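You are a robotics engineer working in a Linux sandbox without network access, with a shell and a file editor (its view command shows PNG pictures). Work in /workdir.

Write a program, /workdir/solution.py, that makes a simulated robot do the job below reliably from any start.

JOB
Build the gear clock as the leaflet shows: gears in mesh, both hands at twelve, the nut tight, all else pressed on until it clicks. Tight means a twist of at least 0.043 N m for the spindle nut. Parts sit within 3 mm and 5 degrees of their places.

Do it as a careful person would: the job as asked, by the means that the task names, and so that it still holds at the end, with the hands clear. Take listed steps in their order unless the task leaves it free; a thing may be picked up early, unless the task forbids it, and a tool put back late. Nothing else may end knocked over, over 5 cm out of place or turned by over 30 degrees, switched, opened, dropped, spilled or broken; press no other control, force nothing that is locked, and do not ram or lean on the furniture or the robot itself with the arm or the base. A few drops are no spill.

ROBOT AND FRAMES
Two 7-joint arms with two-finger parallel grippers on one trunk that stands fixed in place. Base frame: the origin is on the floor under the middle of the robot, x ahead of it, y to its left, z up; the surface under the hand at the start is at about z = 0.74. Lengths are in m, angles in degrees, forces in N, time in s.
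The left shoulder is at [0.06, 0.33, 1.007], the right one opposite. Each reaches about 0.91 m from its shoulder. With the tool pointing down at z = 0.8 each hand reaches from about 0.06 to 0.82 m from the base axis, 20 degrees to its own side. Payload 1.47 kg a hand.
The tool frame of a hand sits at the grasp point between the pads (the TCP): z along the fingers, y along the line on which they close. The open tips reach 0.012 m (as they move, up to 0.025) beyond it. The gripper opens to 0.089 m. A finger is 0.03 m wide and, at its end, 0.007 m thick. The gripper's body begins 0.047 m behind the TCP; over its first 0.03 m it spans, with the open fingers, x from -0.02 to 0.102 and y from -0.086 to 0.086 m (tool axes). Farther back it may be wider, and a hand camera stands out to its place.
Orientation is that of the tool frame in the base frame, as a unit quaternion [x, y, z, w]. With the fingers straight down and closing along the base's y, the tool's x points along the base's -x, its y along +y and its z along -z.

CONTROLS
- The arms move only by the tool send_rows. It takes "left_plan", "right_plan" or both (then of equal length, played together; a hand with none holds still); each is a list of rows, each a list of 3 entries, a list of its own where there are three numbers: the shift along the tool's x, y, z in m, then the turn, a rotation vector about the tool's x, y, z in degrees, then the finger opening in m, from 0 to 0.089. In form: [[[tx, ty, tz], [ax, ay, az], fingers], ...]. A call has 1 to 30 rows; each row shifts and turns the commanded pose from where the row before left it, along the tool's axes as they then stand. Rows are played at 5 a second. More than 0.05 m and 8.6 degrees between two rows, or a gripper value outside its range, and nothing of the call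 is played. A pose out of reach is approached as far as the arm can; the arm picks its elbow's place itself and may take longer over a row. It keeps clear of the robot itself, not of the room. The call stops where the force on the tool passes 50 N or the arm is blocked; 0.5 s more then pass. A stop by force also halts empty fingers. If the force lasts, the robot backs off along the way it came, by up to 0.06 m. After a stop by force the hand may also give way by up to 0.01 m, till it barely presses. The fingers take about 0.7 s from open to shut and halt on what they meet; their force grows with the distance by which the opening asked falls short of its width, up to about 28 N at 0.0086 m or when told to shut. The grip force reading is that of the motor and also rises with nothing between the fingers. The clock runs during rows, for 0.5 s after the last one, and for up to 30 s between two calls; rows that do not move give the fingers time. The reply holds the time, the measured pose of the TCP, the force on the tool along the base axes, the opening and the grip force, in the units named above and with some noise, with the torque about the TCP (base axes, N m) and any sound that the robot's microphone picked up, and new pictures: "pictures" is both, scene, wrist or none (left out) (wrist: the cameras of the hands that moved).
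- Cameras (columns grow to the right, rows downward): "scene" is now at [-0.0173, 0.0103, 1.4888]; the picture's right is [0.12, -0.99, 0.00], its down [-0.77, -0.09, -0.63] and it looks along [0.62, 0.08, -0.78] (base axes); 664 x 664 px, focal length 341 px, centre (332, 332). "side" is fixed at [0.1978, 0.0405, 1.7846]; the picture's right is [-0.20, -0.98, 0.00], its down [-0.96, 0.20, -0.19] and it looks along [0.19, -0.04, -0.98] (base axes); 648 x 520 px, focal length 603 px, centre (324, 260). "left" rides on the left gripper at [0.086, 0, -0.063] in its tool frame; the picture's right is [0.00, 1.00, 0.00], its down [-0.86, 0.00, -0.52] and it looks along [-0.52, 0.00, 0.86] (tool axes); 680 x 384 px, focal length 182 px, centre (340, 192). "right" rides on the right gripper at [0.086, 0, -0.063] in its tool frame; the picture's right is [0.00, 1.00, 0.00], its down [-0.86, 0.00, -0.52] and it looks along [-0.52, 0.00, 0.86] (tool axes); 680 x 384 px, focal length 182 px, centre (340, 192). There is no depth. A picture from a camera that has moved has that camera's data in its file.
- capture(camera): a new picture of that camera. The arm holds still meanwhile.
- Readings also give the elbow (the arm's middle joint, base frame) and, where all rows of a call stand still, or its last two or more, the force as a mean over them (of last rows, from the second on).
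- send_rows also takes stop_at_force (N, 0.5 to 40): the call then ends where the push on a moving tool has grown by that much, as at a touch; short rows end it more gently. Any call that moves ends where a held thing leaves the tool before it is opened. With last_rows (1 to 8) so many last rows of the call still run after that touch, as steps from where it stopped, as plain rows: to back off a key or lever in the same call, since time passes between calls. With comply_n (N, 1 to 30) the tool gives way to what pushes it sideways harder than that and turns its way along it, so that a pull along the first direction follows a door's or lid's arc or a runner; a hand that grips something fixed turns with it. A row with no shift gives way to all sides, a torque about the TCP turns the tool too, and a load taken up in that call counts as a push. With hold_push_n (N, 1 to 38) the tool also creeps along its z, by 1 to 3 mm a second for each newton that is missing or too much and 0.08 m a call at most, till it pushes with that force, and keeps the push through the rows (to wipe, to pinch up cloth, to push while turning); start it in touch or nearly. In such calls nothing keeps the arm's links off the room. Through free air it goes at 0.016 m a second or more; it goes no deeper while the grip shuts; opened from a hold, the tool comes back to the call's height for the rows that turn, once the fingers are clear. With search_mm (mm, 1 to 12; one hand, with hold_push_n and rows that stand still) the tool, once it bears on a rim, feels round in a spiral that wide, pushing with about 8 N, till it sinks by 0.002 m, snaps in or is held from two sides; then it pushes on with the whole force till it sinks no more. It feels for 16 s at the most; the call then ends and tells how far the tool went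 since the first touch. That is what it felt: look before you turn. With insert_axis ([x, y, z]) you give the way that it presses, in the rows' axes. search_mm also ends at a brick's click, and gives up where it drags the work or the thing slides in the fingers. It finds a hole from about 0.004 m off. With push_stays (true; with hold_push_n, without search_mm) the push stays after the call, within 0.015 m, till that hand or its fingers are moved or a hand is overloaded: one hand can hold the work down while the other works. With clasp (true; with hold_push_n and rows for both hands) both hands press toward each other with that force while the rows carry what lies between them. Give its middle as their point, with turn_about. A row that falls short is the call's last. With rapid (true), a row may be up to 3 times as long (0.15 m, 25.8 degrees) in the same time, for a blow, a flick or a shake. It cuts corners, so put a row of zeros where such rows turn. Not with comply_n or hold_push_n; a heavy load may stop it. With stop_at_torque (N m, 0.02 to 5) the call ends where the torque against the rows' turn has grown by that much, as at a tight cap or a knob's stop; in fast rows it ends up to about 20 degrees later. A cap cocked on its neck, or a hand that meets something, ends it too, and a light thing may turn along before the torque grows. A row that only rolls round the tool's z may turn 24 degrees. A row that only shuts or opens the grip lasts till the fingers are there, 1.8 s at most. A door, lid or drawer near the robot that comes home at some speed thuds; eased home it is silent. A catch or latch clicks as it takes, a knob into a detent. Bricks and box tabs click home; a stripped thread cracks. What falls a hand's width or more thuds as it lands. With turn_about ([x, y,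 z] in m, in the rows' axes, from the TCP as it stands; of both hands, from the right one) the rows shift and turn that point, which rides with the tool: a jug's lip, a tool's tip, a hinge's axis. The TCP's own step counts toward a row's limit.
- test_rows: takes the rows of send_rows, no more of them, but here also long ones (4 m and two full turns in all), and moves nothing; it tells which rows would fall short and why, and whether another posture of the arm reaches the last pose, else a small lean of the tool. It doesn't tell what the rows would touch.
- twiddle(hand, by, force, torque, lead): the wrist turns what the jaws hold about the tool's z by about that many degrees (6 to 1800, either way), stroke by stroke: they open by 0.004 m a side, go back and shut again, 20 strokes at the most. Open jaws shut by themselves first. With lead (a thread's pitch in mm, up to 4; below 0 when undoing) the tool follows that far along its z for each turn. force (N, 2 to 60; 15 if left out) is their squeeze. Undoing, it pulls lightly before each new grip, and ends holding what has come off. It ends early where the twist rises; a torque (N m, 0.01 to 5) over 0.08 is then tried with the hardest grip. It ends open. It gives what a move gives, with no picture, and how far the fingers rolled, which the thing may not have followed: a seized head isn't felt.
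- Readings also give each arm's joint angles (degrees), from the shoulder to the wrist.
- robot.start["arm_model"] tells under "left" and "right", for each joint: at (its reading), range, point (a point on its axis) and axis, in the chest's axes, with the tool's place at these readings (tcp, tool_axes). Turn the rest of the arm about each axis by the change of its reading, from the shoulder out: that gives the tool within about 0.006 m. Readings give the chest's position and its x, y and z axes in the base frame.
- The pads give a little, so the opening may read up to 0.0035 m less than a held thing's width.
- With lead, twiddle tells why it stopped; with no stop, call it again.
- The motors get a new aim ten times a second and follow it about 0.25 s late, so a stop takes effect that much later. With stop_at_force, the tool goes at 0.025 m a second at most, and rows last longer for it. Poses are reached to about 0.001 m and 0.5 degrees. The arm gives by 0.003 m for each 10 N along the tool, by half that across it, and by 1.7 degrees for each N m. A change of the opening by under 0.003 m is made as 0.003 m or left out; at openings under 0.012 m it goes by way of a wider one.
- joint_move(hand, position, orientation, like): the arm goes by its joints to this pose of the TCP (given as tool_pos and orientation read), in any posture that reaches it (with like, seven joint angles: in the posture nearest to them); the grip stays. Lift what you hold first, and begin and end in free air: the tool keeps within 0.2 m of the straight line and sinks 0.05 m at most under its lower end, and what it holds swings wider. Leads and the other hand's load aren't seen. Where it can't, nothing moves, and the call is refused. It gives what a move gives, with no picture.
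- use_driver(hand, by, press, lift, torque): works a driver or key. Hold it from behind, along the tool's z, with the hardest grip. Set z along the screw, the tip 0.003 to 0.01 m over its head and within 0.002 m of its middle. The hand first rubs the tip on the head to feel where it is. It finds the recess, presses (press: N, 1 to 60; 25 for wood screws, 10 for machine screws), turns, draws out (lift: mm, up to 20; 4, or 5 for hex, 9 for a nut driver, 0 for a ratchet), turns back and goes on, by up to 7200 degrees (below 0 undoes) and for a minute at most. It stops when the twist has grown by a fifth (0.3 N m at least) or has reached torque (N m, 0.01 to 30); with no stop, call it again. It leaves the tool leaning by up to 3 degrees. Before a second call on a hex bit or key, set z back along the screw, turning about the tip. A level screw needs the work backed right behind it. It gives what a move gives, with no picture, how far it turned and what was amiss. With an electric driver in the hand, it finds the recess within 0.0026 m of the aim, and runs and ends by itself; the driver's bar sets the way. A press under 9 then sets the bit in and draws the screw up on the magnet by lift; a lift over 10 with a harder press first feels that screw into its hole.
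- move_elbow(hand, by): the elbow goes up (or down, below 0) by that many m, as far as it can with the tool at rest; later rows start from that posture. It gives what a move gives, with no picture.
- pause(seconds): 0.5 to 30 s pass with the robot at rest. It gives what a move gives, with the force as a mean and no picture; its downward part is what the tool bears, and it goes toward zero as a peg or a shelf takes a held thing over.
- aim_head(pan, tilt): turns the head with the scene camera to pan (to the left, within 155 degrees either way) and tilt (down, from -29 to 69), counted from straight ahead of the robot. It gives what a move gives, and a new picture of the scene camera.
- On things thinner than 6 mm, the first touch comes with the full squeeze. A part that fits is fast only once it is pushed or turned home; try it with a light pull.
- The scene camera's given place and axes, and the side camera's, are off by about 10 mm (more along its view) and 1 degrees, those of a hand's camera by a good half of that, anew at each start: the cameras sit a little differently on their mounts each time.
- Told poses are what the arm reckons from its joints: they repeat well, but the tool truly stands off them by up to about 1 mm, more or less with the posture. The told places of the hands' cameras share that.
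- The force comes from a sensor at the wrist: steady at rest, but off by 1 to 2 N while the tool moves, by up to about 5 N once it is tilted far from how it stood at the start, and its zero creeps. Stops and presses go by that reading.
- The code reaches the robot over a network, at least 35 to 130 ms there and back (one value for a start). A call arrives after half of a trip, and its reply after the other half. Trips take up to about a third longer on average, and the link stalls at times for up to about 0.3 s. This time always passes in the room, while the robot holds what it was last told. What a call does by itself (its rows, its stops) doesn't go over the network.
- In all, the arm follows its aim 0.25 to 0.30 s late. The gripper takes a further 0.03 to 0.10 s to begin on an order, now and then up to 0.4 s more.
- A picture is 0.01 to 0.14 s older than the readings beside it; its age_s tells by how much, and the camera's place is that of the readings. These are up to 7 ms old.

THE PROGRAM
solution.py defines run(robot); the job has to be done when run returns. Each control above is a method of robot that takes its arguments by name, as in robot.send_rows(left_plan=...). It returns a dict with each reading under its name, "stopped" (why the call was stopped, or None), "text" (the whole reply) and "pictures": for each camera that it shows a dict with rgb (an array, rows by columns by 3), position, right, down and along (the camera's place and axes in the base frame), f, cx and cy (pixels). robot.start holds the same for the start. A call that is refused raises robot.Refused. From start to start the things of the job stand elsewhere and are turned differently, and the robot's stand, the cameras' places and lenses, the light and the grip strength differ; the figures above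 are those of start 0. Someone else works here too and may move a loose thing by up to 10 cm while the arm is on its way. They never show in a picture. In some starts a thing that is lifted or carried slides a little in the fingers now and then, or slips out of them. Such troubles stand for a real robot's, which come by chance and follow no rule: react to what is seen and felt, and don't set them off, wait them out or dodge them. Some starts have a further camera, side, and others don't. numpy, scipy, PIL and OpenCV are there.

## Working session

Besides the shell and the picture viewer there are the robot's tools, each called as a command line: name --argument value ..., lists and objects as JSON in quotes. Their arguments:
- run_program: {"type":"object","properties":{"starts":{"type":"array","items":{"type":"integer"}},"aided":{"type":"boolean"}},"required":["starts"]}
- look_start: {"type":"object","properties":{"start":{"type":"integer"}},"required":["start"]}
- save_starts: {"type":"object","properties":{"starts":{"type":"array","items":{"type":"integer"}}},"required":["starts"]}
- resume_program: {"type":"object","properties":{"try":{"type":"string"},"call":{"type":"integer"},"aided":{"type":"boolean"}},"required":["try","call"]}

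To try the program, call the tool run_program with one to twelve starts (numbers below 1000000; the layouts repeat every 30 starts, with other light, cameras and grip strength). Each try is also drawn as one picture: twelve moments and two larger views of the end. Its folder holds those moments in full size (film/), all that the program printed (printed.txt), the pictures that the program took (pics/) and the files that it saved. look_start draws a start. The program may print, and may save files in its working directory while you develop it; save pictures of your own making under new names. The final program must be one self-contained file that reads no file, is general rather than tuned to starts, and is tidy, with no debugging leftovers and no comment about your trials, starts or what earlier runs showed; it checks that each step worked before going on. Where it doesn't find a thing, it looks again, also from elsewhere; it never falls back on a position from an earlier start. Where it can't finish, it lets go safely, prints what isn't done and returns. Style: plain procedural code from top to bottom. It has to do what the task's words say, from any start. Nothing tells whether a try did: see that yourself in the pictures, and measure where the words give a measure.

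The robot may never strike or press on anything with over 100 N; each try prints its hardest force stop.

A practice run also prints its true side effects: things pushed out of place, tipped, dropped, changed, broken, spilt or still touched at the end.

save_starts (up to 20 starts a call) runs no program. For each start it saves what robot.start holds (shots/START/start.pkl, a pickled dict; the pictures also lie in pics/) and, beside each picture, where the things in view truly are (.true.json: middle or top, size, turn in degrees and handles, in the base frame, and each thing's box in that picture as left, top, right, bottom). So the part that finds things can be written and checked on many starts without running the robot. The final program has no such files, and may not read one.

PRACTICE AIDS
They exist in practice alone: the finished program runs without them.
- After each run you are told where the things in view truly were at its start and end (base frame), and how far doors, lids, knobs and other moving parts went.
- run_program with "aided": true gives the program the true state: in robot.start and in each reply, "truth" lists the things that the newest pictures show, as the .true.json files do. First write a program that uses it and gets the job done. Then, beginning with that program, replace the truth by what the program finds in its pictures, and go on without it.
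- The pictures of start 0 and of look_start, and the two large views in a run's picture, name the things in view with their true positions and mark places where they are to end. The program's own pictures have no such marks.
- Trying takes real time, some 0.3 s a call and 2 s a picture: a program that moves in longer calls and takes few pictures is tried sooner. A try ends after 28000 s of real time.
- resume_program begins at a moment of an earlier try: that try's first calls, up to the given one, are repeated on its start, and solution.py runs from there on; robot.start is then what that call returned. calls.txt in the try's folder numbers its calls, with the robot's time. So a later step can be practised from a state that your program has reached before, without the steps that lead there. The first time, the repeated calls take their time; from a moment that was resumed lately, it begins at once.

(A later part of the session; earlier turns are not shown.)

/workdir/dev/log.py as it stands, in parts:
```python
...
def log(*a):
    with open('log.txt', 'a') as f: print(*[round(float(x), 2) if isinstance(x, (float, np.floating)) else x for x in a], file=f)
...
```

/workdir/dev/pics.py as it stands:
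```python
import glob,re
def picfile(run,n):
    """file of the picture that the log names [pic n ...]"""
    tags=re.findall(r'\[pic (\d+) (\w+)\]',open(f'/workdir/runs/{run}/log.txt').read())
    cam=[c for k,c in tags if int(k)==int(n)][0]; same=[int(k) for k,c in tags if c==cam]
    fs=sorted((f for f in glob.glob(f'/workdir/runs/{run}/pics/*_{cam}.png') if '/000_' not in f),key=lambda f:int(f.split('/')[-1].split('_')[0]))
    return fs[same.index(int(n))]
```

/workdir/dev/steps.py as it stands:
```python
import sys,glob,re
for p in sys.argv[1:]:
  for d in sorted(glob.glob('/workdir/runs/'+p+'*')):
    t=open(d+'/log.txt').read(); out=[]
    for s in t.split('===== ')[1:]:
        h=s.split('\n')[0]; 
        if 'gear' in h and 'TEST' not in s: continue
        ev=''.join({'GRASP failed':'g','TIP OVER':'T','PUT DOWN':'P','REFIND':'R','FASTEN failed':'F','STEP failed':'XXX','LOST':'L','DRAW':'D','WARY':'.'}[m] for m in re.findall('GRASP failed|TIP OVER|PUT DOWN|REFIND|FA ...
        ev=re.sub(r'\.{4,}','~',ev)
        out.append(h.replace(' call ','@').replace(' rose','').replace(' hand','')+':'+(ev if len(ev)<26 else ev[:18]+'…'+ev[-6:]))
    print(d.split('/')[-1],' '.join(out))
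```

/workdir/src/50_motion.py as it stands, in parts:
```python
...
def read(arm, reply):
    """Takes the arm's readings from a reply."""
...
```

run_program --starts '[50,51,52,53,55,56,57,58,59,40]'

```text
start 50: the program ran to its end; ended at 1596 s after 1072 calls; force stops 0; side effects: none; picture: runs/037_start50/film.png
truly, at the start (base frame, m): clock plaque middle [0.542, -0.084, 0.764], turned -162.0 degrees; brass gear middle [0.455, 0.133, 0.752], turned 19.0 degrees; silver gear middle [0.457, 0.213, 0.752], turned -16.0 degrees; copper gear middle [0.539, 0.211, 0.752], turned 5.0 degrees; black gear middle [0.537, 0.129, 0.752], turned -23.0 degrees; red axle cap middle [0.445, 0.284, 0.752], turned -93.0 degrees; red axle cap middle [0.49, 0.281, 0.752], turned -93.0 degrees; red axle cap middle [0.536, 0.279, 0.752], turned -93.0 degrees; red axle cap middle [0.582, 0.277, 0.752], turned -93.0 degrees; hour pearl middle [0.452, -0.295, 0.753], turned -90.0 degrees; hour pearl middle [0.452, -0.347, 0.753], turned -90.0 degrees; hour pearl middle [0.452, -0.399, 0.753], turned -90.0 degrees; hour pearl middle [0.452, -0.451, 0.753], turned -90.0 degrees; cream rose stud middle [0.506, -0.349, 0.756], turned -90.0 degrees; pink rose stud middle [0.506, -0.465, 0.756], turned -90.0 degrees; brown rose stud middle [0.506, -0.291, 0.756], turned -90.0 degrees
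truly, at the end (base frame, m): clock plaque middle [0.543, -0.083, 0.764], turned -162.0 degrees; brass gear middle [0.515, -0.132, 0.766], turned -19.0 degrees; silver gear middle [0.474, -0.131, 0.766], turned -30.0 degrees; copper gear middle [0.466, -0.094, 0.766], turned -12.0 degrees; black gear middle [0.494, -0.071, 0.766], turned -20.0 degrees; red axle cap middle [0.466, -0.094, 0.779], turned -130.0 degrees; red axle cap middle [0.495, -0.071, 0.779], turned -122.0 degrees; red axle cap middle [0.474, -0.131, 0.78], turned -120.0 degrees; red axle cap middle [0.515, -0.132, 0.779], turned -125.0 degrees; hour pearl middle [0.614, -0.114, 0.768], turned -74.0 degrees; hour pearl middle [0.555, -0.084, 0.768], turned -60.0 degrees; hour pearl middle [0.585, -0.024, 0.768], turned -52.0 degrees; hour pearl middle [0.645, -0.055, 0.768], turned -50.0 degrees; cream rose stud middle [0.564, -0.144, 0.768], turned -70.0 degrees; pink rose stud middle [0.464, -0.168, 0.768], turned -105.0 degrees; brown rose stud middle [0.429, -0.061, 0.768], turned -59.0 degrees
The clock is built.

start 51: the program ran to its end; ended at 1390 s after 936 calls; force stops 0; side effects: none; picture: runs/037_start51/film.png
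truly, at the start (base frame, m): clock plaque middle [0.535, 0.021, 0.764], turned 164.0 degrees; brass gear middle [0.444, 0.237, 0.752], turned 14.0 degrees; silver gear middle [0.453, 0.317, 0.752], turned -21.0 degrees; copper gear middle [0.535, 0.308, 0.752], turned 0.0 degrees; black gear middle [0.526, 0.227, 0.752], turned -28.0 degrees; red axle cap middle [0.446, 0.389, 0.752], turned -98.0 degrees; red axle cap middle [0.492, 0.383, 0.752], turned -98.0 degrees; red axle cap middle [0.537, 0.377, 0.752], turned -98.0 degrees; red axle cap middle [0.583, 0.37, 0.752], turned -98.0 degrees; hour pearl middle [0.452, -0.195, 0.753], turned -90.0 degrees; hour pearl middle [0.452, -0.247, 0.753], turned -90.0 degrees; hour pearl middle [0.452, -0.299, 0.753], turned -90.0 degrees; hour pearl middle [0.452, -0.351, 0.753], turned -90.0 degrees; cream rose stud middle [0.506, -0.249, 0.756], turned -90.0 degrees; pink rose stud middle [0.506, -0.365, 0.756], turned -90.0 degrees; brown rose stud middle [0.506, -0.191, 0.756], turned -90.0 degrees
truly, at the end (base frame, m): clock plaque middle [0.534, 0.022, 0.764], turned 164.0 degrees; brass gear middle [0.483, -0.003, 0.766], turned -19.0 degrees; silver gear middle [0.45, 0.021, 0.766], turned -78.0 degrees; copper gear middle [0.464, 0.057, 0.766], turned -33.0 degrees; black gear middle [0.5, 0.059, 0.766], turned -40.0 degrees; red axle cap middle [0.463, 0.057, 0.78], turned -143.0 degrees; red axle cap middle [0.5, 0.06, 0.78], turned -129.0 degrees; red axle cap middle [0.45, 0.022, 0.779], turned -140.0 degrees; red axle cap middle [0.483, -0.003, 0.779], turned -144.0 degrees; hour pearl middle [0.575, -0.043, 0.768], turned -73.0 degrees; hour pearl middle [0.543, 0.015, 0.768], turned -64.0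 degrees; hour pearl middle [0.602, 0.047, 0.768], turned -57.0 degrees; hour pearl middle [0.634, -0.011, 0.768], turned -9.0 degrees; cream rose stud middle [0.516, -0.04, 0.768], turned -64.0 degrees; pink rose stud middle [0.42, -0.004, 0.768], turned -39.0 degrees; brown rose stud middle [0.451, 0.104, 0.768], turned -62.0 degrees
The clock is built.

start 52: the program ran to its end; ended at 1883 s after 1148 calls; force stops 0; side effects: none; picture: runs/037_start52/film.png
truly, at the start (base frame, m): clock plaque middle [0.536, 0.068, 0.764], turned -166.0 degrees; brass gear middle [0.454, 0.29, 0.752], turned 15.0 degrees; silver gear middle [0.462, 0.369, 0.752], turned -20.0 degrees; copper gear middle [0.544, 0.361, 0.752], turned 1.0 degrees; black gear middle [0.536, 0.28, 0.752], turned -27.0 degrees; red axle cap middle [0.455, 0.441, 0.752], turned -97.0 degrees; red axle cap middle [0.5, 0.435, 0.752], turned -97.0 degrees; red axle cap middle [0.546, 0.43, 0.752], turned -97.0 degrees; red axle cap middle [0.592, 0.424, 0.752], turned -97.0 degrees; hour pearl middle [0.452, -0.145, 0.753], turned -90.0 degrees; hour pearl middle [0.452, -0.197, 0.753], turned -90.0 degrees; hour pearl middle [0.452, -0.249, 0.753], turned -90.0 degrees; hour pearl middle [0.452, -0.301, 0.753], turned -90.0 degrees; cream rose stud middle [0.506, -0.199, 0.756], turned -90.0 degrees; pink rose stud middle [0.506, -0.315, 0.756], turned -90.0 degrees; brown rose stud middle [0.506, -0.141, 0.756], turned -90.0 degrees
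truly, at the end (base frame, m): clock plaque middle [0.532, 0.064, 0.764], turned -168.0 degrees; brass gear middle [0.5, 0.018, 0.766], turned -17.0 degrees; silver gear middle [0.459, 0.024, 0.766], turned -44.0 degrees; copper gear middle [0.454, 0.061, 0.766], turned -35.0 degrees; black gear middle [0.485, 0.081, 0.766], turned -70.0 degrees; red axle cap middle [0.454, 0.062, 0.779], turned -152.0 degrees; red axle cap middle [0.484, 0.081, 0.78], turned 71.0 degrees; red axle cap middle [0.459, 0.024, 0.779], turned -150.0 degrees; red axle cap middle [0.499, 0.018, 0.779], turned -143.0 degrees; hour pearl middle [0.544, 0.063, 0.768], turned -57.0 degrees; hour pearl middle [0.6, 0.027, 0.768], turned -78.0 degrees; hour pearl middle [0.58, 0.118, 0.768], turned -65.0 degrees; hour pearl middle [0.636, 0.082, 0.768], turned -69.0 degrees; cream rose stud middle [0.546, 0.002, 0.768], turned -76.0 degrees; pink rose stud middle [0.444, -0.013, 0.768], turned -65.0 degrees; brown rose stud middle [0.42, 0.097, 0.768], turned -68.0 degrees
The clock is built.

start 53: the program ran to its end; ended at 1531 s after 996 calls; force stops 0; side effects: none; picture: runs/037_start53/film.png
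truly, at the start (base frame, m): clock plaque middle [0.488, -0.096, 0.764], turned -82.0 degrees; brass gear middle [0.369, 0.122, 0.752], turned 25.0 degrees; silver gear middle [0.363, 0.202, 0.752], turned -10.0 degrees; copper gear middle [0.444, 0.208, 0.752], turned 11.0 degrees; black gear middle [0.451, 0.127, 0.752], turned -17.0 degrees; red axle cap middle [0.342, 0.271, 0.752], turned -87.0 degrees; red axle cap middle [0.388, 0.273, 0.752], turned -87.0 degrees; red axle cap middle [0.434, 0.276, 0.752], turned -87.0 degrees; red axle cap middle [0.48, 0.279, 0.752], turned -87.0 degrees; hour pearl middle [0.349, -0.299, 0.753], turned -88.0 degrees; hour pearl middle [0.35, -0.351, 0.753], turned -88.0 degrees; hour pearl middle [0.351, -0.403, 0.753], turned -88.0 degrees; hour pearl middle [0.353, -0.455, 0.753], turned -88.0 degrees; cream rose stud middle [0.404, -0.351, 0.756], turned -88.0 degrees; pink rose stud middle [0.407, -0.467, 0.756], turned -88.0 degrees; brown rose stud middle [0.402, -0.293, 0.756], turned -88.0 degrees
truly, at the end (base frame, m): clock plaque middle [0.486, -0.095, 0.764], turned -81.0 degrees; brass gear middle [0.53, -0.131, 0.766], turned 5.0 degrees; silver gear middle [0.522, -0.172, 0.766], turned 6.0 degrees; copper gear middle [0.484, -0.174, 0.766], turned -23.0 degrees; black gear middle [0.466, -0.142, 0.766], turned 14.0 degrees; red axle cap middle [0.466, -0.142, 0.779], turned -108.0 degrees; red axle cap middle [0.484, -0.174, 0.779], turned -125.0 degrees; red axle cap middle [0.53, -0.131, 0.779], turned -116.0 degrees; red axle cap middle [0.522, -0.171, 0.779], turned -119.0 degrees; hour pearl middle [0.473, 0.009, 0.768], turned -54.0 degrees; hour pearl middle [0.527, -0.03, 0.768], turned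 -46.0 degrees; hour pearl middle [0.488, -0.084, 0.768], turned -41.0 degrees; hour pearl middle [0.434, -0.045, 0.768], turned -22.0 degrees; cream rose stud middle [0.548, -0.085, 0.768], turned -60.0 degrees; pink rose stud middle [0.557, -0.187, 0.768], turned -52.0 degrees; brown rose stud middle [0.446, -0.205, 0.768], turned -67.0 degrees
The clock is built.

start 55: the program ran to its end; ended at 1488 s after 987 calls; force stops 0; side effects: none; picture: runs/037_start55/film.png
truly, at the start (base frame, m): clock plaque middle [0.489, -0.09, 0.764], turned -85.0 degrees; brass gear middle [0.418, 0.127, 0.752], turned 22.0 degrees; silver gear middle [0.416, 0.207, 0.752], turned -13.0 degrees; copper gear middle [0.498, 0.209, 0.752], turned 8.0 degrees; black gear middle [0.5, 0.127, 0.752], turned -20.0 degrees; red axle cap middle [0.4, 0.277, 0.752], turned -90.0 degrees; red axle cap middle [0.446, 0.277, 0.752], turned -90.0 degrees; red axle cap middle [0.492, 0.277, 0.752], turned -90.0 degrees; red axle cap middle [0.538, 0.277, 0.752], turned -90.0 degrees; hour pearl middle [0.402, -0.295, 0.753], turned -90.0 degrees; hour pearl middle [0.402, -0.347, 0.753], turned -90.0 degrees; hour pearl middle [0.402, -0.399, 0.753], turned -90.0 degrees; hour pearl middle [0.402, -0.451, 0.753], turned -90.0 degrees; cream rose stud middle [0.456, -0.349, 0.756], turned -90.0 degrees; pink rose stud middle [0.456, -0.465, 0.756], turned -90.0 degrees; brown rose stud middle [0.456, -0.291, 0.756], turned -90.0 degrees
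truly, at the end (base frame, m): clock plaque middle [0.487, -0.092, 0.764], turned -84.0 degrees; brass gear middle [0.529, -0.131, 0.766], turned 9.0 degrees; silver gear middle [0.519, -0.171, 0.766], turned -7.0 degrees; copper gear middle [0.481, -0.171, 0.766], turned 6.0 degrees; black gear middle [0.465, -0.138, 0.766], turned -1.0 degrees; red axle cap middle [0.465, -0.138, 0.779], turned -122.0 degrees; red axle cap middle [0.481, -0.171, 0.779], turned -122.0 degrees; red axle cap middle [0.529, -0.13, 0.779], turned -121.0 degrees; red axle cap middle [0.519, -0.17, 0.779], turned -120.0 degrees; hour pearl middle [0.49, -0.081, 0.768], turned -54.0 degrees; hour pearl middle [0.531, -0.03, 0.768], turned -52.0 degrees; hour pearl middle [0.438, -0.039, 0.768], turned -40.0 degrees; hour pearl middle [0.48, 0.012, 0.768], turned -31.0 degrees; cream rose stud middle [0.55, -0.085, 0.768], turned -56.0 degrees; pink rose stud middle [0.553, -0.188, 0.768], turned -52.0 degrees; brown rose stud middle [0.441, -0.2, 0.768], turned -63.0 degrees
The clock is built.

start 56: the program ran to its end; ended at 1562 s after 999 calls; force stops 0; side effects: none; picture: runs/037_start56/film.png
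truly, at the start (base frame, m): clock plaque middle [0.565, 0.072, 0.764], turned -86.0 degrees; brass gear middle [0.468, 0.277, 0.752], turned 22.0 degrees; silver gear middle [0.466, 0.357, 0.752], turned -13.0 degrees; copper gear middle [0.548, 0.359, 0.752], turned 8.0 degrees; black gear middle [0.55, 0.277, 0.752], turned -20.0 degrees; red axle cap middle [0.45, 0.427, 0.752], turned -90.0 degrees; red axle cap middle [0.496, 0.427, 0.752], turned -90.0 degrees; red axle cap middle [0.542, 0.427, 0.752], turned -90.0 degrees; red axle cap middle [0.588, 0.427, 0.752], turned -90.0 degrees; hour pearl middle [0.452, -0.145, 0.753], turned -90.0 degrees; hour pearl middle [0.452, -0.197, 0.753], turned -90.0 degrees; hour pearl middle [0.452, -0.249, 0.753], turned -90.0 degrees; hour pearl middle [0.452, -0.301, 0.753], turned -90.0 degrees; cream rose stud middle [0.506, -0.199, 0.756], turned -90.0 degrees; pink rose stud middle [0.506, -0.315, 0.756], turned -90.0 degrees; brown rose stud middle [0.506, -0.141, 0.756], turned -90.0 degrees
truly, at the end (base frame, m): clock plaque middle [0.565, 0.069, 0.764], turned -85.0 degrees; brass gear middle [0.606, 0.03, 0.766], turned -9.0 degrees; silver gear middle [0.596, -0.009, 0.766], turned -50.0 degrees; copper gear middle [0.557, -0.009, 0.766], turned -13.0 degrees; black gear middle [0.542, 0.025, 0.766], turned -13.0 degrees; red axle cap middle [0.557, -0.009, 0.779], turned -142.0 degrees; red axle cap middle [0.596, -0.009, 0.78], turned -136.0 degrees; red axle cap middle [0.542, 0.024, 0.779], turned -132.0 degrees; red axle cap middle [0.606, 0.031, 0.779], turned -129.0 degrees; hour pearl middle [0.518, 0.124, 0.768], turned -73.0 degrees; hour pearl middle [0.611, 0.131, 0.768], turned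 -56.0 degrees; hour pearl middle [0.568, 0.081, 0.768], turned -66.0 degrees; hour pearl middle [0.561, 0.174, 0.768], turned -66.0 degrees; cream rose stud middle [0.628, 0.076, 0.768], turned -77.0 degrees; pink rose stud middle [0.63, -0.028, 0.768], turned -6.0 degrees; brown rose stud middle [0.517, -0.037, 0.768], turned -75.0 degrees
The clock is built.

start 57: the program ran to its end; ended at 1475 s after 953 calls; force stops 0; side effects: none; picture: runs/037_start57/film.png
truly, at the start (base frame, m): clock plaque middle [0.485, -0.035, 0.764], turned -99.0 degrees; brass gear middle [0.418, 0.177, 0.752], turned 22.0 degrees; silver gear middle [0.416, 0.257, 0.752], turned -13.0 degrees; copper gear middle [0.498, 0.259, 0.752], turned 8.0 degrees; black gear middle [0.5, 0.177, 0.752], turned -20.0 degrees; red axle cap middle [0.4, 0.327, 0.752], turned -90.0 degrees; red axle cap middle [0.446, 0.327, 0.752], turned -90.0 degrees; red axle cap middle [0.492, 0.327, 0.752], turned -90.0 degrees; red axle cap middle [0.538, 0.327, 0.752], turned -90.0 degrees; hour pearl middle [0.402, -0.245, 0.753], turned -90.0 degrees; hour pearl middle [0.402, -0.297, 0.753], turned -90.0 degrees; hour pearl middle [0.402, -0.349, 0.753], turned -90.0 degrees; hour pearl middle [0.402, -0.401, 0.753], turned -90.0 degrees; cream rose stud middle [0.456, -0.299, 0.756], turned -90.0 degrees; pink rose stud middle [0.456, -0.415, 0.756], turned -90.0 degrees; brown rose stud middle [0.456, -0.241, 0.756], turned -90.0 degrees
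truly, at the end (base frame, m): clock plaque middle [0.483, -0.036, 0.764], turned -98.0 degrees; brass gear middle [0.515, -0.083, 0.766], turned 21.0 degrees; silver gear middle [0.495, -0.12, 0.766], turned -58.0 degrees; copper gear middle [0.458, -0.111, 0.766], turned -3.0 degrees; black gear middle [0.451, -0.075, 0.766], turned -20.0 degrees; red axle cap middle [0.451, -0.075, 0.779], turned -132.0 degrees; red axle cap middle [0.458, -0.111, 0.779], turned -126.0 degrees; red axle cap middle [0.495, -0.119, 0.779], turned -126.0 degrees; red axle cap middle [0.515, -0.083, 0.78], turned -141.0 degrees; hour pearl middle [0.542, 0.014, 0.768], turned -50.0 degrees; hour pearl middle [0.489, -0.026, 0.768], turned -56.0 degrees; hour pearl middle [0.449, 0.027, 0.768], turned -45.0 degrees; hour pearl middle [0.502, 0.067, 0.768], turned -33.0 degrees; cream rose stud middle [0.546, -0.044, 0.768], turned -62.0 degrees; pink rose stud middle [0.525, -0.145, 0.768], turned -55.0 degrees; brown rose stud middle [0.413, -0.129, 0.768], turned -60.0 degrees
The clock is built.

start 58: the program ran to its end; ended at 1679 s after 1059 calls; force stops 0; side effects: none; picture: runs/037_start58/film.png
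truly, at the start (base frame, m): clock plaque middle [0.428, 0.037, 0.764], turned -165.0 degrees; brass gear middle [0.369, 0.274, 0.752], turned 26.0 degrees; silver gear middle [0.361, 0.354, 0.752], turned -9.0 degrees; copper gear middle [0.443, 0.362, 0.752], turned 12.0 degrees; black gear middle [0.451, 0.281, 0.752], turned -16.0 degrees; red axle cap middle [0.34, 0.423, 0.752], turned -86.0 degrees; red axle cap middle [0.386, 0.426, 0.752], turned -86.0 degrees; red axle cap middle [0.431, 0.43, 0.752], turned -86.0 degrees; red axle cap middle [0.477, 0.433, 0.752], turned -86.0 degrees; hour pearl middle [0.352, -0.145, 0.753], turned -90.0 degrees; hour pearl middle [0.352, -0.197, 0.753], turned -90.0 degrees; hour pearl middle [0.352, -0.249, 0.753], turned -90.0 degrees; hour pearl middle [0.352, -0.301, 0.753], turned -90.0 degrees; cream rose stud middle [0.406, -0.199, 0.756], turned -90.0 degrees; pink rose stud middle [0.406, -0.315, 0.756], turned -90.0 degrees; brown rose stud middle [0.406, -0.141, 0.756], turned -90.0 degrees
truly, at the end (base frame, m): clock plaque middle [0.428, 0.036, 0.764], turned -165.0 degrees; brass gear middle [0.397, -0.012, 0.766], turned -22.0 degrees; silver gear middle [0.356, -0.008, 0.766], turned -97.0 degrees; copper gear middle [0.349, 0.03, 0.766], turned -15.0 degrees; black gear middle [0.38, 0.05, 0.766], turned -27.0 degrees; red axle cap middle [0.38, 0.051, 0.779], turned -140.0 degrees; red axle cap middle [0.35, 0.03, 0.779], turned -149.0 degrees; red axle cap middle [0.356, -0.008, 0.779], turned 22.0 degrees; red axle cap middle [0.397, -0.011, 0.779], turned -132.0 degrees; hour pearl middle [0.531, 0.059, 0.768], turned -82.0 degrees; hour pearl middle [0.497, 0.001, 0.768], turned -78.0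 degrees; hour pearl middle [0.44, 0.035, 0.768], turned -71.0 degrees; hour pearl middle [0.473, 0.092, 0.768], turned -49.0 degrees; cream rose stud middle [0.445, -0.026, 0.768], turned -73.0 degrees; pink rose stud middle [0.343, -0.045, 0.768], turned -79.0 degrees; brown rose stud middle [0.315, 0.064, 0.768], turned -79.0 degrees
The clock is built.

start 59: the program ran to its end; ended at 1463 s after 971 calls; force stops 0; side effects: none; picture: runs/037_start59/film.png
truly, at the start (base frame, m): clock plaque middle [0.546, -0.037, 0.764], turned -94.0 degrees; brass gear middle [0.46, 0.184, 0.752], turned 16.0 degrees; silver gear middle [0.466, 0.264, 0.752], turned -19.0 degrees; copper gear middle [0.547, 0.258, 0.752], turned 2.0 degrees; black gear middle [0.541, 0.176, 0.752], turned -26.0 degrees; red axle cap middle [0.457, 0.335, 0.752], turned -96.0 degrees; red axle cap middle [0.502, 0.331, 0.752], turned -96.0 degrees; red axle cap middle [0.548, 0.326, 0.752], turned -96.0 degrees; red axle cap middle [0.594, 0.321, 0.752], turned -96.0 degrees; hour pearl middle [0.461, -0.238, 0.753], turned -94.0 degrees; hour pearl middle [0.457, -0.29, 0.753], turned -94.0 degrees; hour pearl middle [0.453, -0.342, 0.753], turned -94.0 degrees; hour pearl middle [0.45, -0.394, 0.753], turned -94.0 degrees; cream rose stud middle [0.511, -0.296, 0.756], turned -94.0 degrees; pink rose stud middle [0.502, -0.411, 0.756], turned -94.0 degrees; brown rose stud middle [0.515, -0.238, 0.756], turned -94.0 degrees
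truly, at the end (base frame, m): clock plaque middle [0.546, -0.035, 0.764], turned -94.0 degrees; brass gear middle [0.581, -0.079, 0.766], turned 11.0 degrees; silver gear middle [0.565, -0.117, 0.766], turned -64.0 degrees; copper gear middle [0.527, -0.111, 0.766], turned -17.0 degrees; black gear middle [0.517, -0.076, 0.766], turned -27.0 degrees; red axle cap middle [0.517, -0.076, 0.779], turned -136.0 degrees; red axle cap middle [0.527, -0.111, 0.779], turned -135.0 degrees; red axle cap middle [0.565, -0.117, 0.779], turned -134.0 degrees; red axle cap middle [0.581, -0.079, 0.78], turned -134.0 degrees; hour pearl middle [0.55, -0.024, 0.768], turned -74.0 degrees; hour pearl middle [0.6, 0.02, 0.768], turned -60.0 degrees; hour pearl middle [0.506, 0.026, 0.768], turned -48.0 degrees; hour pearl middle [0.556, 0.07, 0.768], turned -38.0 degrees; cream rose stud middle [0.609, -0.038, 0.768], turned -64.0 degrees; pink rose stud middle [0.596, -0.14, 0.768], turned -56.0 degrees; brown rose stud middle [0.483, -0.133, 0.768], turned -80.0 degrees
The clock is built.

start 40: the program ran to its end; ended at 1627 s after 1058 calls; force stops 0; side effects: none; picture: runs/037_start40/film.png
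truly, at the start (base frame, m): clock plaque middle [0.539, 0.08, 0.764], turned 4.0 degrees; brass gear middle [0.468, 0.327, 0.752], turned 22.0 degrees; silver gear middle [0.466, 0.407, 0.752], turned -13.0 degrees; copper gear middle [0.548, 0.409, 0.752], turned 8.0 degrees; black gear middle [0.55, 0.327, 0.752], turned -20.0 degrees; red axle cap middle [0.45, 0.477, 0.752], turned -90.0 degrees; red axle cap middle [0.496, 0.477, 0.752], turned -90.0 degrees; red axle cap middle [0.542, 0.477, 0.752], turned -90.0 degrees; red axle cap middle [0.588, 0.477, 0.752], turned -90.0 degrees; hour pearl middle [0.452, -0.095, 0.753], turned -90.0 degrees; hour pearl middle [0.452, -0.147, 0.753], turned -90.0 degrees; hour pearl middle [0.452, -0.199, 0.753], turned -90.0 degrees; hour pearl middle [0.452, -0.251, 0.753], turned -90.0 degrees; cream rose stud middle [0.506, -0.149, 0.756], turned -90.0 degrees; pink rose stud middle [0.506, -0.265, 0.756], turned -90.0 degrees; brown rose stud middle [0.506, -0.091, 0.756], turned -90.0 degrees
truly, at the end (base frame, m): clock plaque middle [0.539, 0.079, 0.764], turned 5.0 degrees; brass gear middle [0.577, 0.12, 0.766], turned -2.0 degrees; silver gear middle [0.617, 0.109, 0.766], turned -68.0 degrees; copper gear middle [0.617, 0.071, 0.766], turned -18.0 degrees; black gear middle [0.584, 0.056, 0.766], turned -79.0 degrees; red axle cap middle [0.584, 0.056, 0.779], turned -140.0 degrees; red axle cap middle [0.617, 0.11, 0.779], turned -130.0 degrees; red axle cap middle [0.577, 0.12, 0.779], turned -121.0 degrees; red axle cap middle [0.617, 0.071, 0.78], turned -124.0 degrees; hour pearl middle [0.434, 0.075, 0.768], turned -73.0 degrees; hour pearl middle [0.477, 0.125, 0.768], turned -72.0 degrees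; hour pearl middle [0.527, 0.082, 0.768], turned -68.0 degrees; hour pearl middle [0.484, 0.032, 0.768], turned -51.0 degrees; cream rose stud middle [0.532, 0.143, 0.768], turned -72.0 degrees; pink rose stud middle [0.635, 0.144, 0.768], turned -76.0 degrees; brown rose stud middle [0.644, 0.032, 0.768], turned -80.0 degrees
The clock is built.
```

```bash
cd /workdir; cp solution.py dev/good_037.py; mkdir -p dev/src037; cp src/*.py dev/src037/; python3 dev/steps.py 037; for d in runs/037*; do echo $d; tail -8 $d/log.txt | grep blade; grep twists $d/log.txt | tail -1; done; ls runs/037_start50 runs/037_start50/film
```

```text
037_start40 cap@188: cap@238: cap@270: cap@304: pearl@370: pearl@419: pearl@461: pearl@499: hour@538: minute@601: nut@646: cream@847: pink@903:gP brown@966: teal@1012:
037_start50 cap@192: cap@231: cap@255: cap@285: pearl@323: pearl@369: pearl@416: pearl@455: hour@505: minute@549: nut@622: cream@814: pink@856: brown@932: teal@992:
037_start51 cap@154: cap@188: cap@226: cap@254: pearl@280: pearl@326: pearl@367: pearl@412:g hour@469: minute@528: nut@589: cream@787: pink@818: brown@855: teal@892:
037_start52 cap@186: cap@220: cap@256: cap@294:LgTT pearl@386: pearl@436: pearl@472:P pearl@527:P hour@589: minute@651: nut@696: cream@877: pink@917:g brown@1006: teal@1096:
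037_start53 cap@182: cap@213: cap@248: cap@281: pearl@315: pearl@360: pearl@405: pearl@517: hour@561: minute@605: nut@650: cream@818: pink@855: brown@904: teal@940:
037_start55 cap@167: cap@200: cap@234: cap@268: pearl@306: pearl@382: pearl@432: pearl@476: hour@521: minute@563: nut@605: cream@786: pink@824: brown@879: teal@935:
037_start56 cap@171: cap@205: cap@237: cap@270: pearl@305: pearl@352: pearl@397: pearl@444:P hour@494: minute@558: nut@600: cream@766:P pink@821:g brown@870: teal@924:
037_start57 cap@166: cap@194: cap@230: cap@264: pearl@305: pearl@351: pearl@389: pearl@427: hour@469: minute@512: nut@551: cream@755: pink@792: brown@832: teal@893:
037_start58 cap@245: cap@302:LTT cap@397:. cap@435:. pearl@472: pearl@520: pearl@557: pearl@600: hour@650: minute@693: nut@734: cream@908: pink@941:g brown@981: teal@1016:
037_start59 cap@164: cap@192: cap@231: cap@270: pearl@303: pearl@353: pearl@406: pearl@448: hour@501: minute@545: nut@588: cream@752: pink@794: brown@832: teal@866:
runs/037_start40
  blade hour hand 0.69 lacks 0.12
  blade minute hand 0.78 lacks -0.23
   twists [ 0.06  0.05 -0.02  0.03  0.04  0.03  0.04 -0.01  0.03  0.03  0.07  0.07  0.1   0.08  0.08] 14.0
runs/037_start50
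  blade hour hand 0.21 lacks 4.91
  blade minute hand 0.69 lacks -0.93
   twists [0.07 0.11 0.09 0.08] 13.9
runs/037_start51
  blade hour hand 0.76 lacks -0.45
  blade minute hand 0.81 lacks -0.67
   twists [0.04 0.04 0.07 0.07 0.05 0.06 0.08 0.14 0.08] 14.0
runs/037_start52
  blade hour hand 0.65 lacks -0.97
  blade minute hand 0.74 lacks 0.13
   twists [0.04 0.05 0.05 0.03 0.05 0.07 0.06 0.05 0.1  0.1  0.05 0.11 0.12 0.08] 13.9
runs/037_start53
  blade minute hand 0.51 lacks 2.13
  blade minute hand 0.72 lacks 1.63
   twists [0.08 0.1  0.09] 13.9
runs/037_start55
  blade minute hand 0.24 lacks -90.06
  blade minute hand 0.58 lacks 0.95
   twists [0.1  0.12 0.12] 14.1
runs/037_start56
  blade minute hand 0.57 lacks 1.13
  blade minute hand 0.72 lacks 1.25
   twists [0.   0.01 0.01 0.02 0.01 0.02 0.07 0.08 0.07] 13.6
runs/037_start57
  blade minute hand 0.55 lacks 1.2
  blade minute hand 0.75 lacks 1.01
   twists [0.09 0.13 0.09] 13.9
runs/037_start58
  blade hour hand 0.63 lacks -1.15
  blade minute hand 0.78 lacks -1.23
   twists [0.03 0.03 0.04 0.05 0.05 0.06 0.05 0.07 0.11 0.13 0.06 0.12 0.09 0.09] 13.9
runs/037_start59
  blade minute hand 0.5 lacks 1.93
  blade minute hand 0.67 lacks 1.79
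   twists [-0.02  0.03  0.    0.    0.01  0.03  0.02  0.04  0.12  0.09  0.13] 13.7
runs/037_start50:
calls.txt
film
film.png
log.txt
pics
printed.txt
solution.py

runs/037_start50/film:
00_0s.png
01_53s.png
02_108s.png
03_157s.png
04_248s.png
05_385s.png
06_589s.png
07_767s.png
08_944s.png
09_1107s.png
10_1365s.png
11_1596s.png
```

View /workdir/runs/037_start52/film.png

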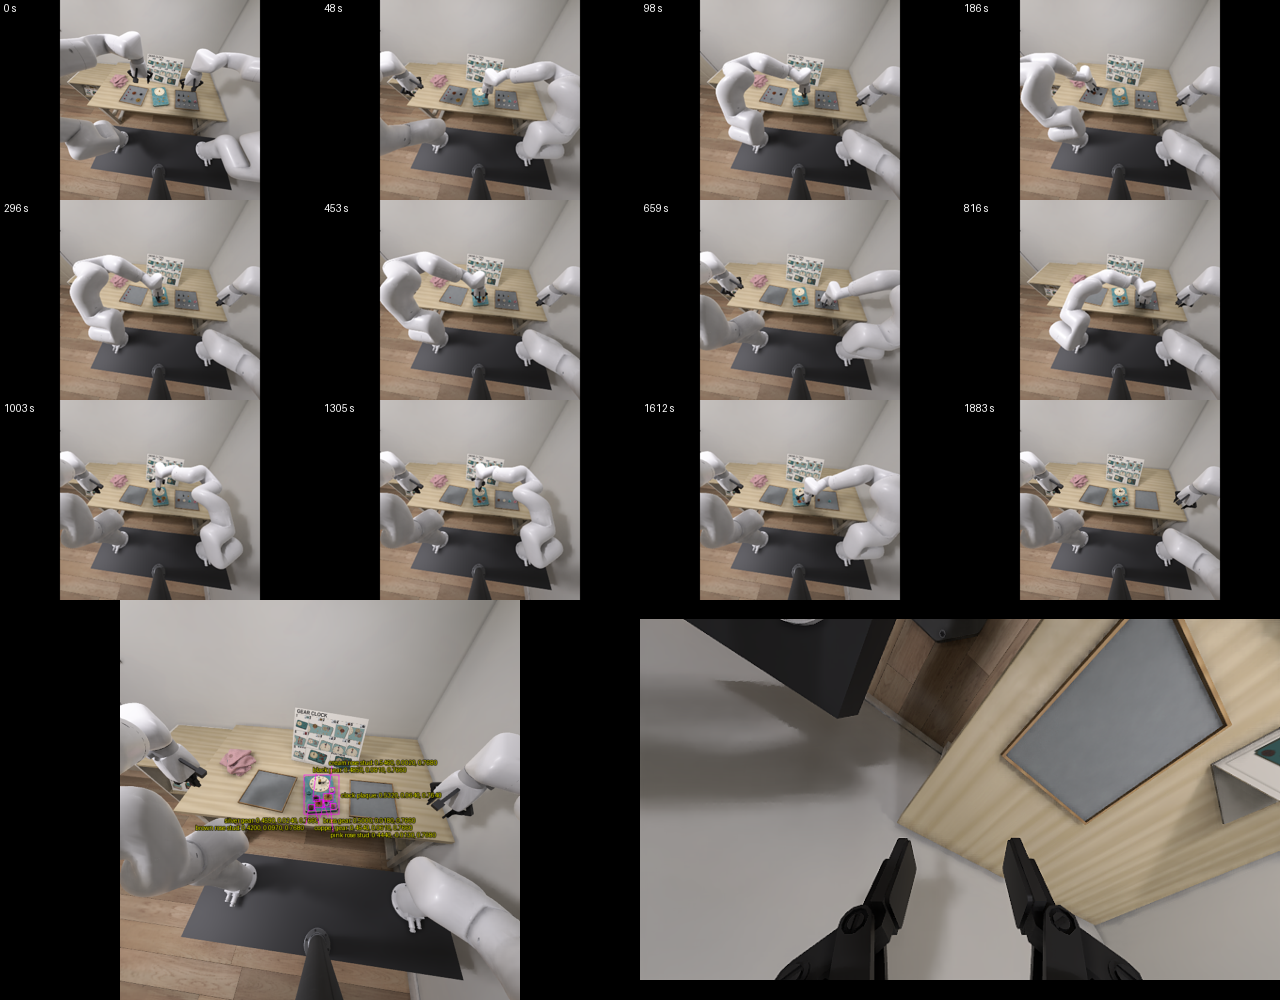

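```bash
cd /workdir; cat dev/crop.py; for d in runs/037*; do echo $d; tail -16 $d/log.txt | grep "blade\|pic" | tr '\n' ' '; echo; done; cat > dev/ends.py <<'E'
import sys,glob,cv2,numpy as np
ims=[]
for d in sorted(glob.glob('/workdir/runs/'+sys.argv[1]+'*')):
    ps=sorted(glob.glob(d+'/pics/*.png'),key=lambda p:int(p.split('/')[-1].split('_')[0]))
    im=cv2.imread(ps[-1])[30:300,160:520]; im=cv2.resize(im,None,fx=1.3,fy=1.3,interpolation=cv2.INTER_CUBIC)
    cv2.putText(im,d.split('/')[-1],(4,16),0,.55,(0,0,255),2); ims.append(im)
while len(ims)%4: ims.append(0*ims[0])
cv2.imwrite('/workdir/dev/a.png',np.vstack([np.hstack(ims[i:i+4]) for i in range(0,len(ims),4)]))
E
python3 dev/ends.py 037
```

```text
import sys,cv2,numpy as np,glob
from pics import picfile
# crop.py run x0,y0,x1,y1 scale cols n1 n2 ...
run=sys.argv[1]; x0,y0,x1,y1=map(int,sys.argv[2].split(',')); sc=float(sys.argv[3]); cols=int(sys.argv[4]); ims=[]
for n in sys.argv[5:]:
    r=run
    if ':' in n: r,n=n.split(':')
    f=picfile(r,n)
    im=cv2.resize(cv2.imread(f)[y0:y1,x0:x1],None,fx=sc,fy=sc,interpolation=cv2.INTER_CUBIC); cv2.putText(im,n,(4,16),0,.6,(0,0,255),2); ims.append(im)
while len(ims)%cols: ims.append(ims[0]*0)
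cv2.imwrite('/workdir/dev/a.png',np.vstack([np.hstack(ims[i:i+cols]) for i in range(0,len(ims),cols)]))
runs/037_start40
  [pic 1040 right]   [pic 1055 right]   blade hour hand 0.69 lacks 0.12   [pic 1057 right]   blade minute hand 0.78 lacks -0.23 
runs/037_start50
  [pic 1065 right]   blade hour hand 0.55 lacks -2.04   [pic 1067 right]   blade hour hand 0.26 lacks 0.6   [pic 1069 right]   blade hour hand 0.21 lacks 4.91   [pic 1071 right]   blade minute hand 0.69 lacks -0.93 
runs/037_start51
  [pic 917 right]   [pic 933 right]   blade hour hand 0.76 lacks -0.45   [pic 935 right]   blade minute hand 0.81 lacks -0.67 
runs/037_start52
  [pic 1130 right]   [pic 1145 right]   blade hour hand 0.65 lacks -0.97   [pic 1147 right]   blade minute hand 0.74 lacks 0.13 
runs/037_start53
  [pic 989 right]   blade hour hand 0.63 lacks 1.85   [pic 991 right]   blade minute hand 0.38 lacks -87.07   [pic 993 right]   blade minute hand 0.51 lacks 2.13   [pic 995 right]   blade minute hand 0.72 lacks 1.63 
runs/037_start55
  [pic 980 right]   blade hour hand 0.51 lacks 0.6   [pic 982 right]   blade hour hand 0.61 lacks 0.67   [pic 984 right]   blade minute hand 0.24 lacks -90.06   [pic 986 right]   blade minute hand 0.58 lacks 0.95 
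runs/037_start56
  [pic 992 right]   blade hour hand 0.57 lacks 0.87   [pic 994 right]   blade minute hand 0.4 lacks -85.38   [pic 996 right]   blade minute hand 0.57 lacks 1.13   [pic 998 right]   blade minute hand 0.72 lacks 1.25 
runs/037_start57
  [pic 946 right]   blade hour hand 0.64 lacks 1.43   [pic 948 right]   blade minute hand 0.26 lacks 0.11   [pic 950 right]   blade minute hand 0.55 lacks 1.2   [pic 952 right]   blade minute hand 0.75 lacks 1.01 
runs/037_start58
  [pic 1037 right]   [pic 1056 right]   blade hour hand 0.63 lacks -1.15   [pic 1058 right]   blade minute hand 0.78 lacks -1.23 
runs/037_start59
  [pic 964 right]   blade hour hand 0.53 lacks 1.48   [pic 966 right]   blade minute hand 0.21 lacks -82.0   [pic 968 right]   blade minute hand 0.5 lacks 1.93   [pic 970 right]   blade minute hand 0.67 lacks 1.79 
```

View /workdir/dev/a.png

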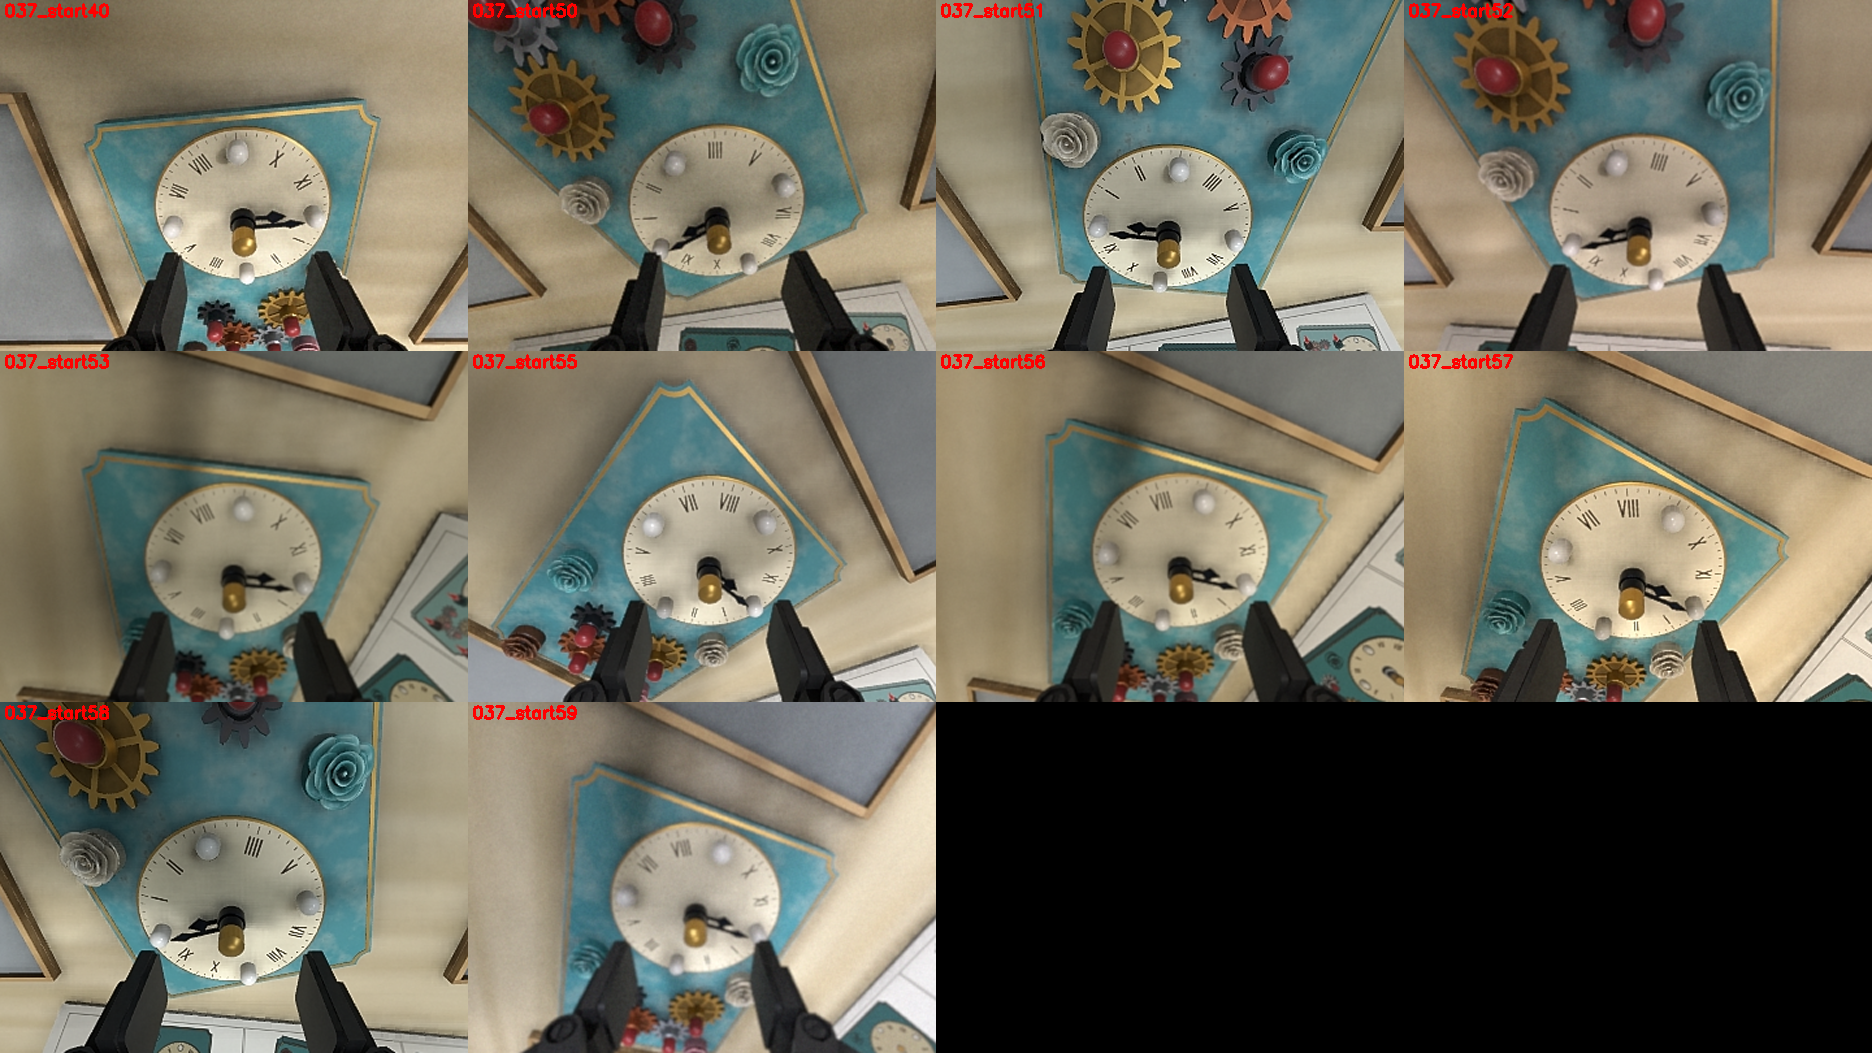

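```bash
cd /workdir; python3 - <<'E'
import glob,re
for d in sorted(glob.glob('runs/0[23]*')):
    n=int(d[5:8])
    if n in (34,35,36) or n<21: continue
    try: t=open(d+'/log.txt').read()
    except: continue
    if 'TEST DROP' in t: continue
    steps=t.split('===== ')[1:]
    ev=[]
    for s in steps:
        if 'LOST' in s or 'left the tool' in s:
            h=s.split('\n')[0]; i=s.find('left the tool'); 
            pre=[l for l in s[:i if i>0 else s.find('LOST')].split('\n')][-3:-1]
            ev.append(h+' :: '+' / '.join(p.strip()[:50] for p in pre)+' :: '+(re.findall('LOST.*',s) or [''])[0])
    print(d[5:],len(steps),*['\n     '+e for e in ev])
E
```

```text
021_start0 19 
     minute hand call 506 :: seen 0.72 [-0.11  0.08 15.3 ] lacks 0.46 / touch: foot 14.93 gap 10.5 False :: 
021_start10 19
021_start11 12
021_start3 19
021_start7 13
021_start8 12 
     silver gear call 70 :: felt 0.13 yaw 11.38 / grip 14.8 [  0.32   0.6  -31.6    6.86] [403.57 27 :: LOST 0.0 
     pearl call 388 :: felt -0.24 yaw -14.62 / grip 11.6 [  0.72   0.6  -27.6   14.59] [ 403.  -1 :: LOST 0.0
022_start7 0
023_start0 0
024_start11 12
024_start13 15 
     cap call 268 :: identify [563.9    9.05 759.88 -17.12] 0.54 62 [0. / felt 6.92 yaw 1.94 shift 10.5 ::  
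     pearl call 739 :: rejected [588.8   10.07 759.85  -0.  ] 0.2 / felt 2.75 yaw 28.47 shift 0 ::  
     nut call 1911 :: sunk 0.17 foot 29.83 xy err [ 1.07 -1.03] / PUT DOWN [ 628.39 -359.09  744.8 ] -41.93 :: 
024_start24 17
024_start3 19 
     copper gear call 98 :: felt -0.05 yaw 93.62 shift 0 / grip 16.0 [  0.31   0.6  -31.4  -89.71] [451.55 25 :: LOST 0.0 [451.9 250.8 833. ]
024_start7 19
024_start8 9
025_start24 0
026_start24 3
027_start13 1
028_start11 13
028_start13 19
028_start16 19 
     cap call 277 :: grip 12.8 [ -0.18   0.6  -27.6  -33.24] [491.3  27 / PUT DOWN [517.3  164.93 745.1 ] 33.24 :: 
028_start18 19
028_start24 19
028_start8 19 
     pearl call 443 :: felt -0.3 yaw -13.46 shift 0 / grip 11.6 [ -0.64   0.6  -27.8   13.55] [ 402.88 - :: LOST 0.0 [489.4 147.5 832. ]
029_start11 1
030_start18 1
031_start11 1
032_start11 19
032_start12 19
032_start14 19
032_start15 8 
     cap call 316 :: felt 0.14 yaw -36.41 shift 0 / grip 12.1 [  0.05   0.6  -27.9   36.62] [ 352.3  - :: LOST 0.0 [ 392.7 -218.   832.5]
032_start17 19 
     cap call 262 :: felt -0.1 yaw 39.57 shift 0 / grip 12.8 [  0.39   0.6  -27.6  -39.77] [494.6 326 :: LOST 0.0 [496.5 270.1 833.3] 
     cap call 309 :: felt 0.62 yaw 15.8 shift 0 / grip 12.8 [ -0.72   0.6  -27.6  -15.52] [499.89  6 :: LOST 0.0 [501.8 -50.6 832.7]
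032_start19 19
032_start2 19
032_start5 19
032_start6 19
032_start9 19
033_start15 15 
     pink rose call 771 :: felt 0.67 yaw -64.03 shift 0 / grip 27.5 [  0.48   0.6  -31.84  63.91] [ 396.63 - :: LOST 0.0 [ 469.  -281.   831.5]
037_start40 19
037_start50 19
037_start51 19
037_start52 19 
     copper gear call 107 :: felt -0.02 yaw 64.77 shift 0 / grip 14.8 [ -0.16   0.6  -31.2  -63.61] [542.41 36 :: LOST 0.0 [542.1 361.4 832.5] 
     cap call 294 :: felt -0.73 yaw 47.4 shift 0 / grip 12.8 [ -0.15   0.6  -27.6  -47.39] [472.15 38 :: LOST 0.0 [482.5 179.5 834.3]
037_start53 19 
     copper gear call 113 :: felt 0.16 yaw 25.59 shift 0 / grip 15.5 [  0.18   0.6  -31.4  -13.79] [443.6  20 :: LOST 0.0 [443.7 209.7 833. ]
037_start55 19
037_start56 19
037_start57 19
037_start58 19 
     cap call 302 :: felt -0.22 yaw 53.81 shift 0 / grip 12.8 [  0.32   0.6  -27.8  -54.1 ] [432.25 42 :: LOST 0.0 [416.1 335.2 832.8]
037_start59 19
```

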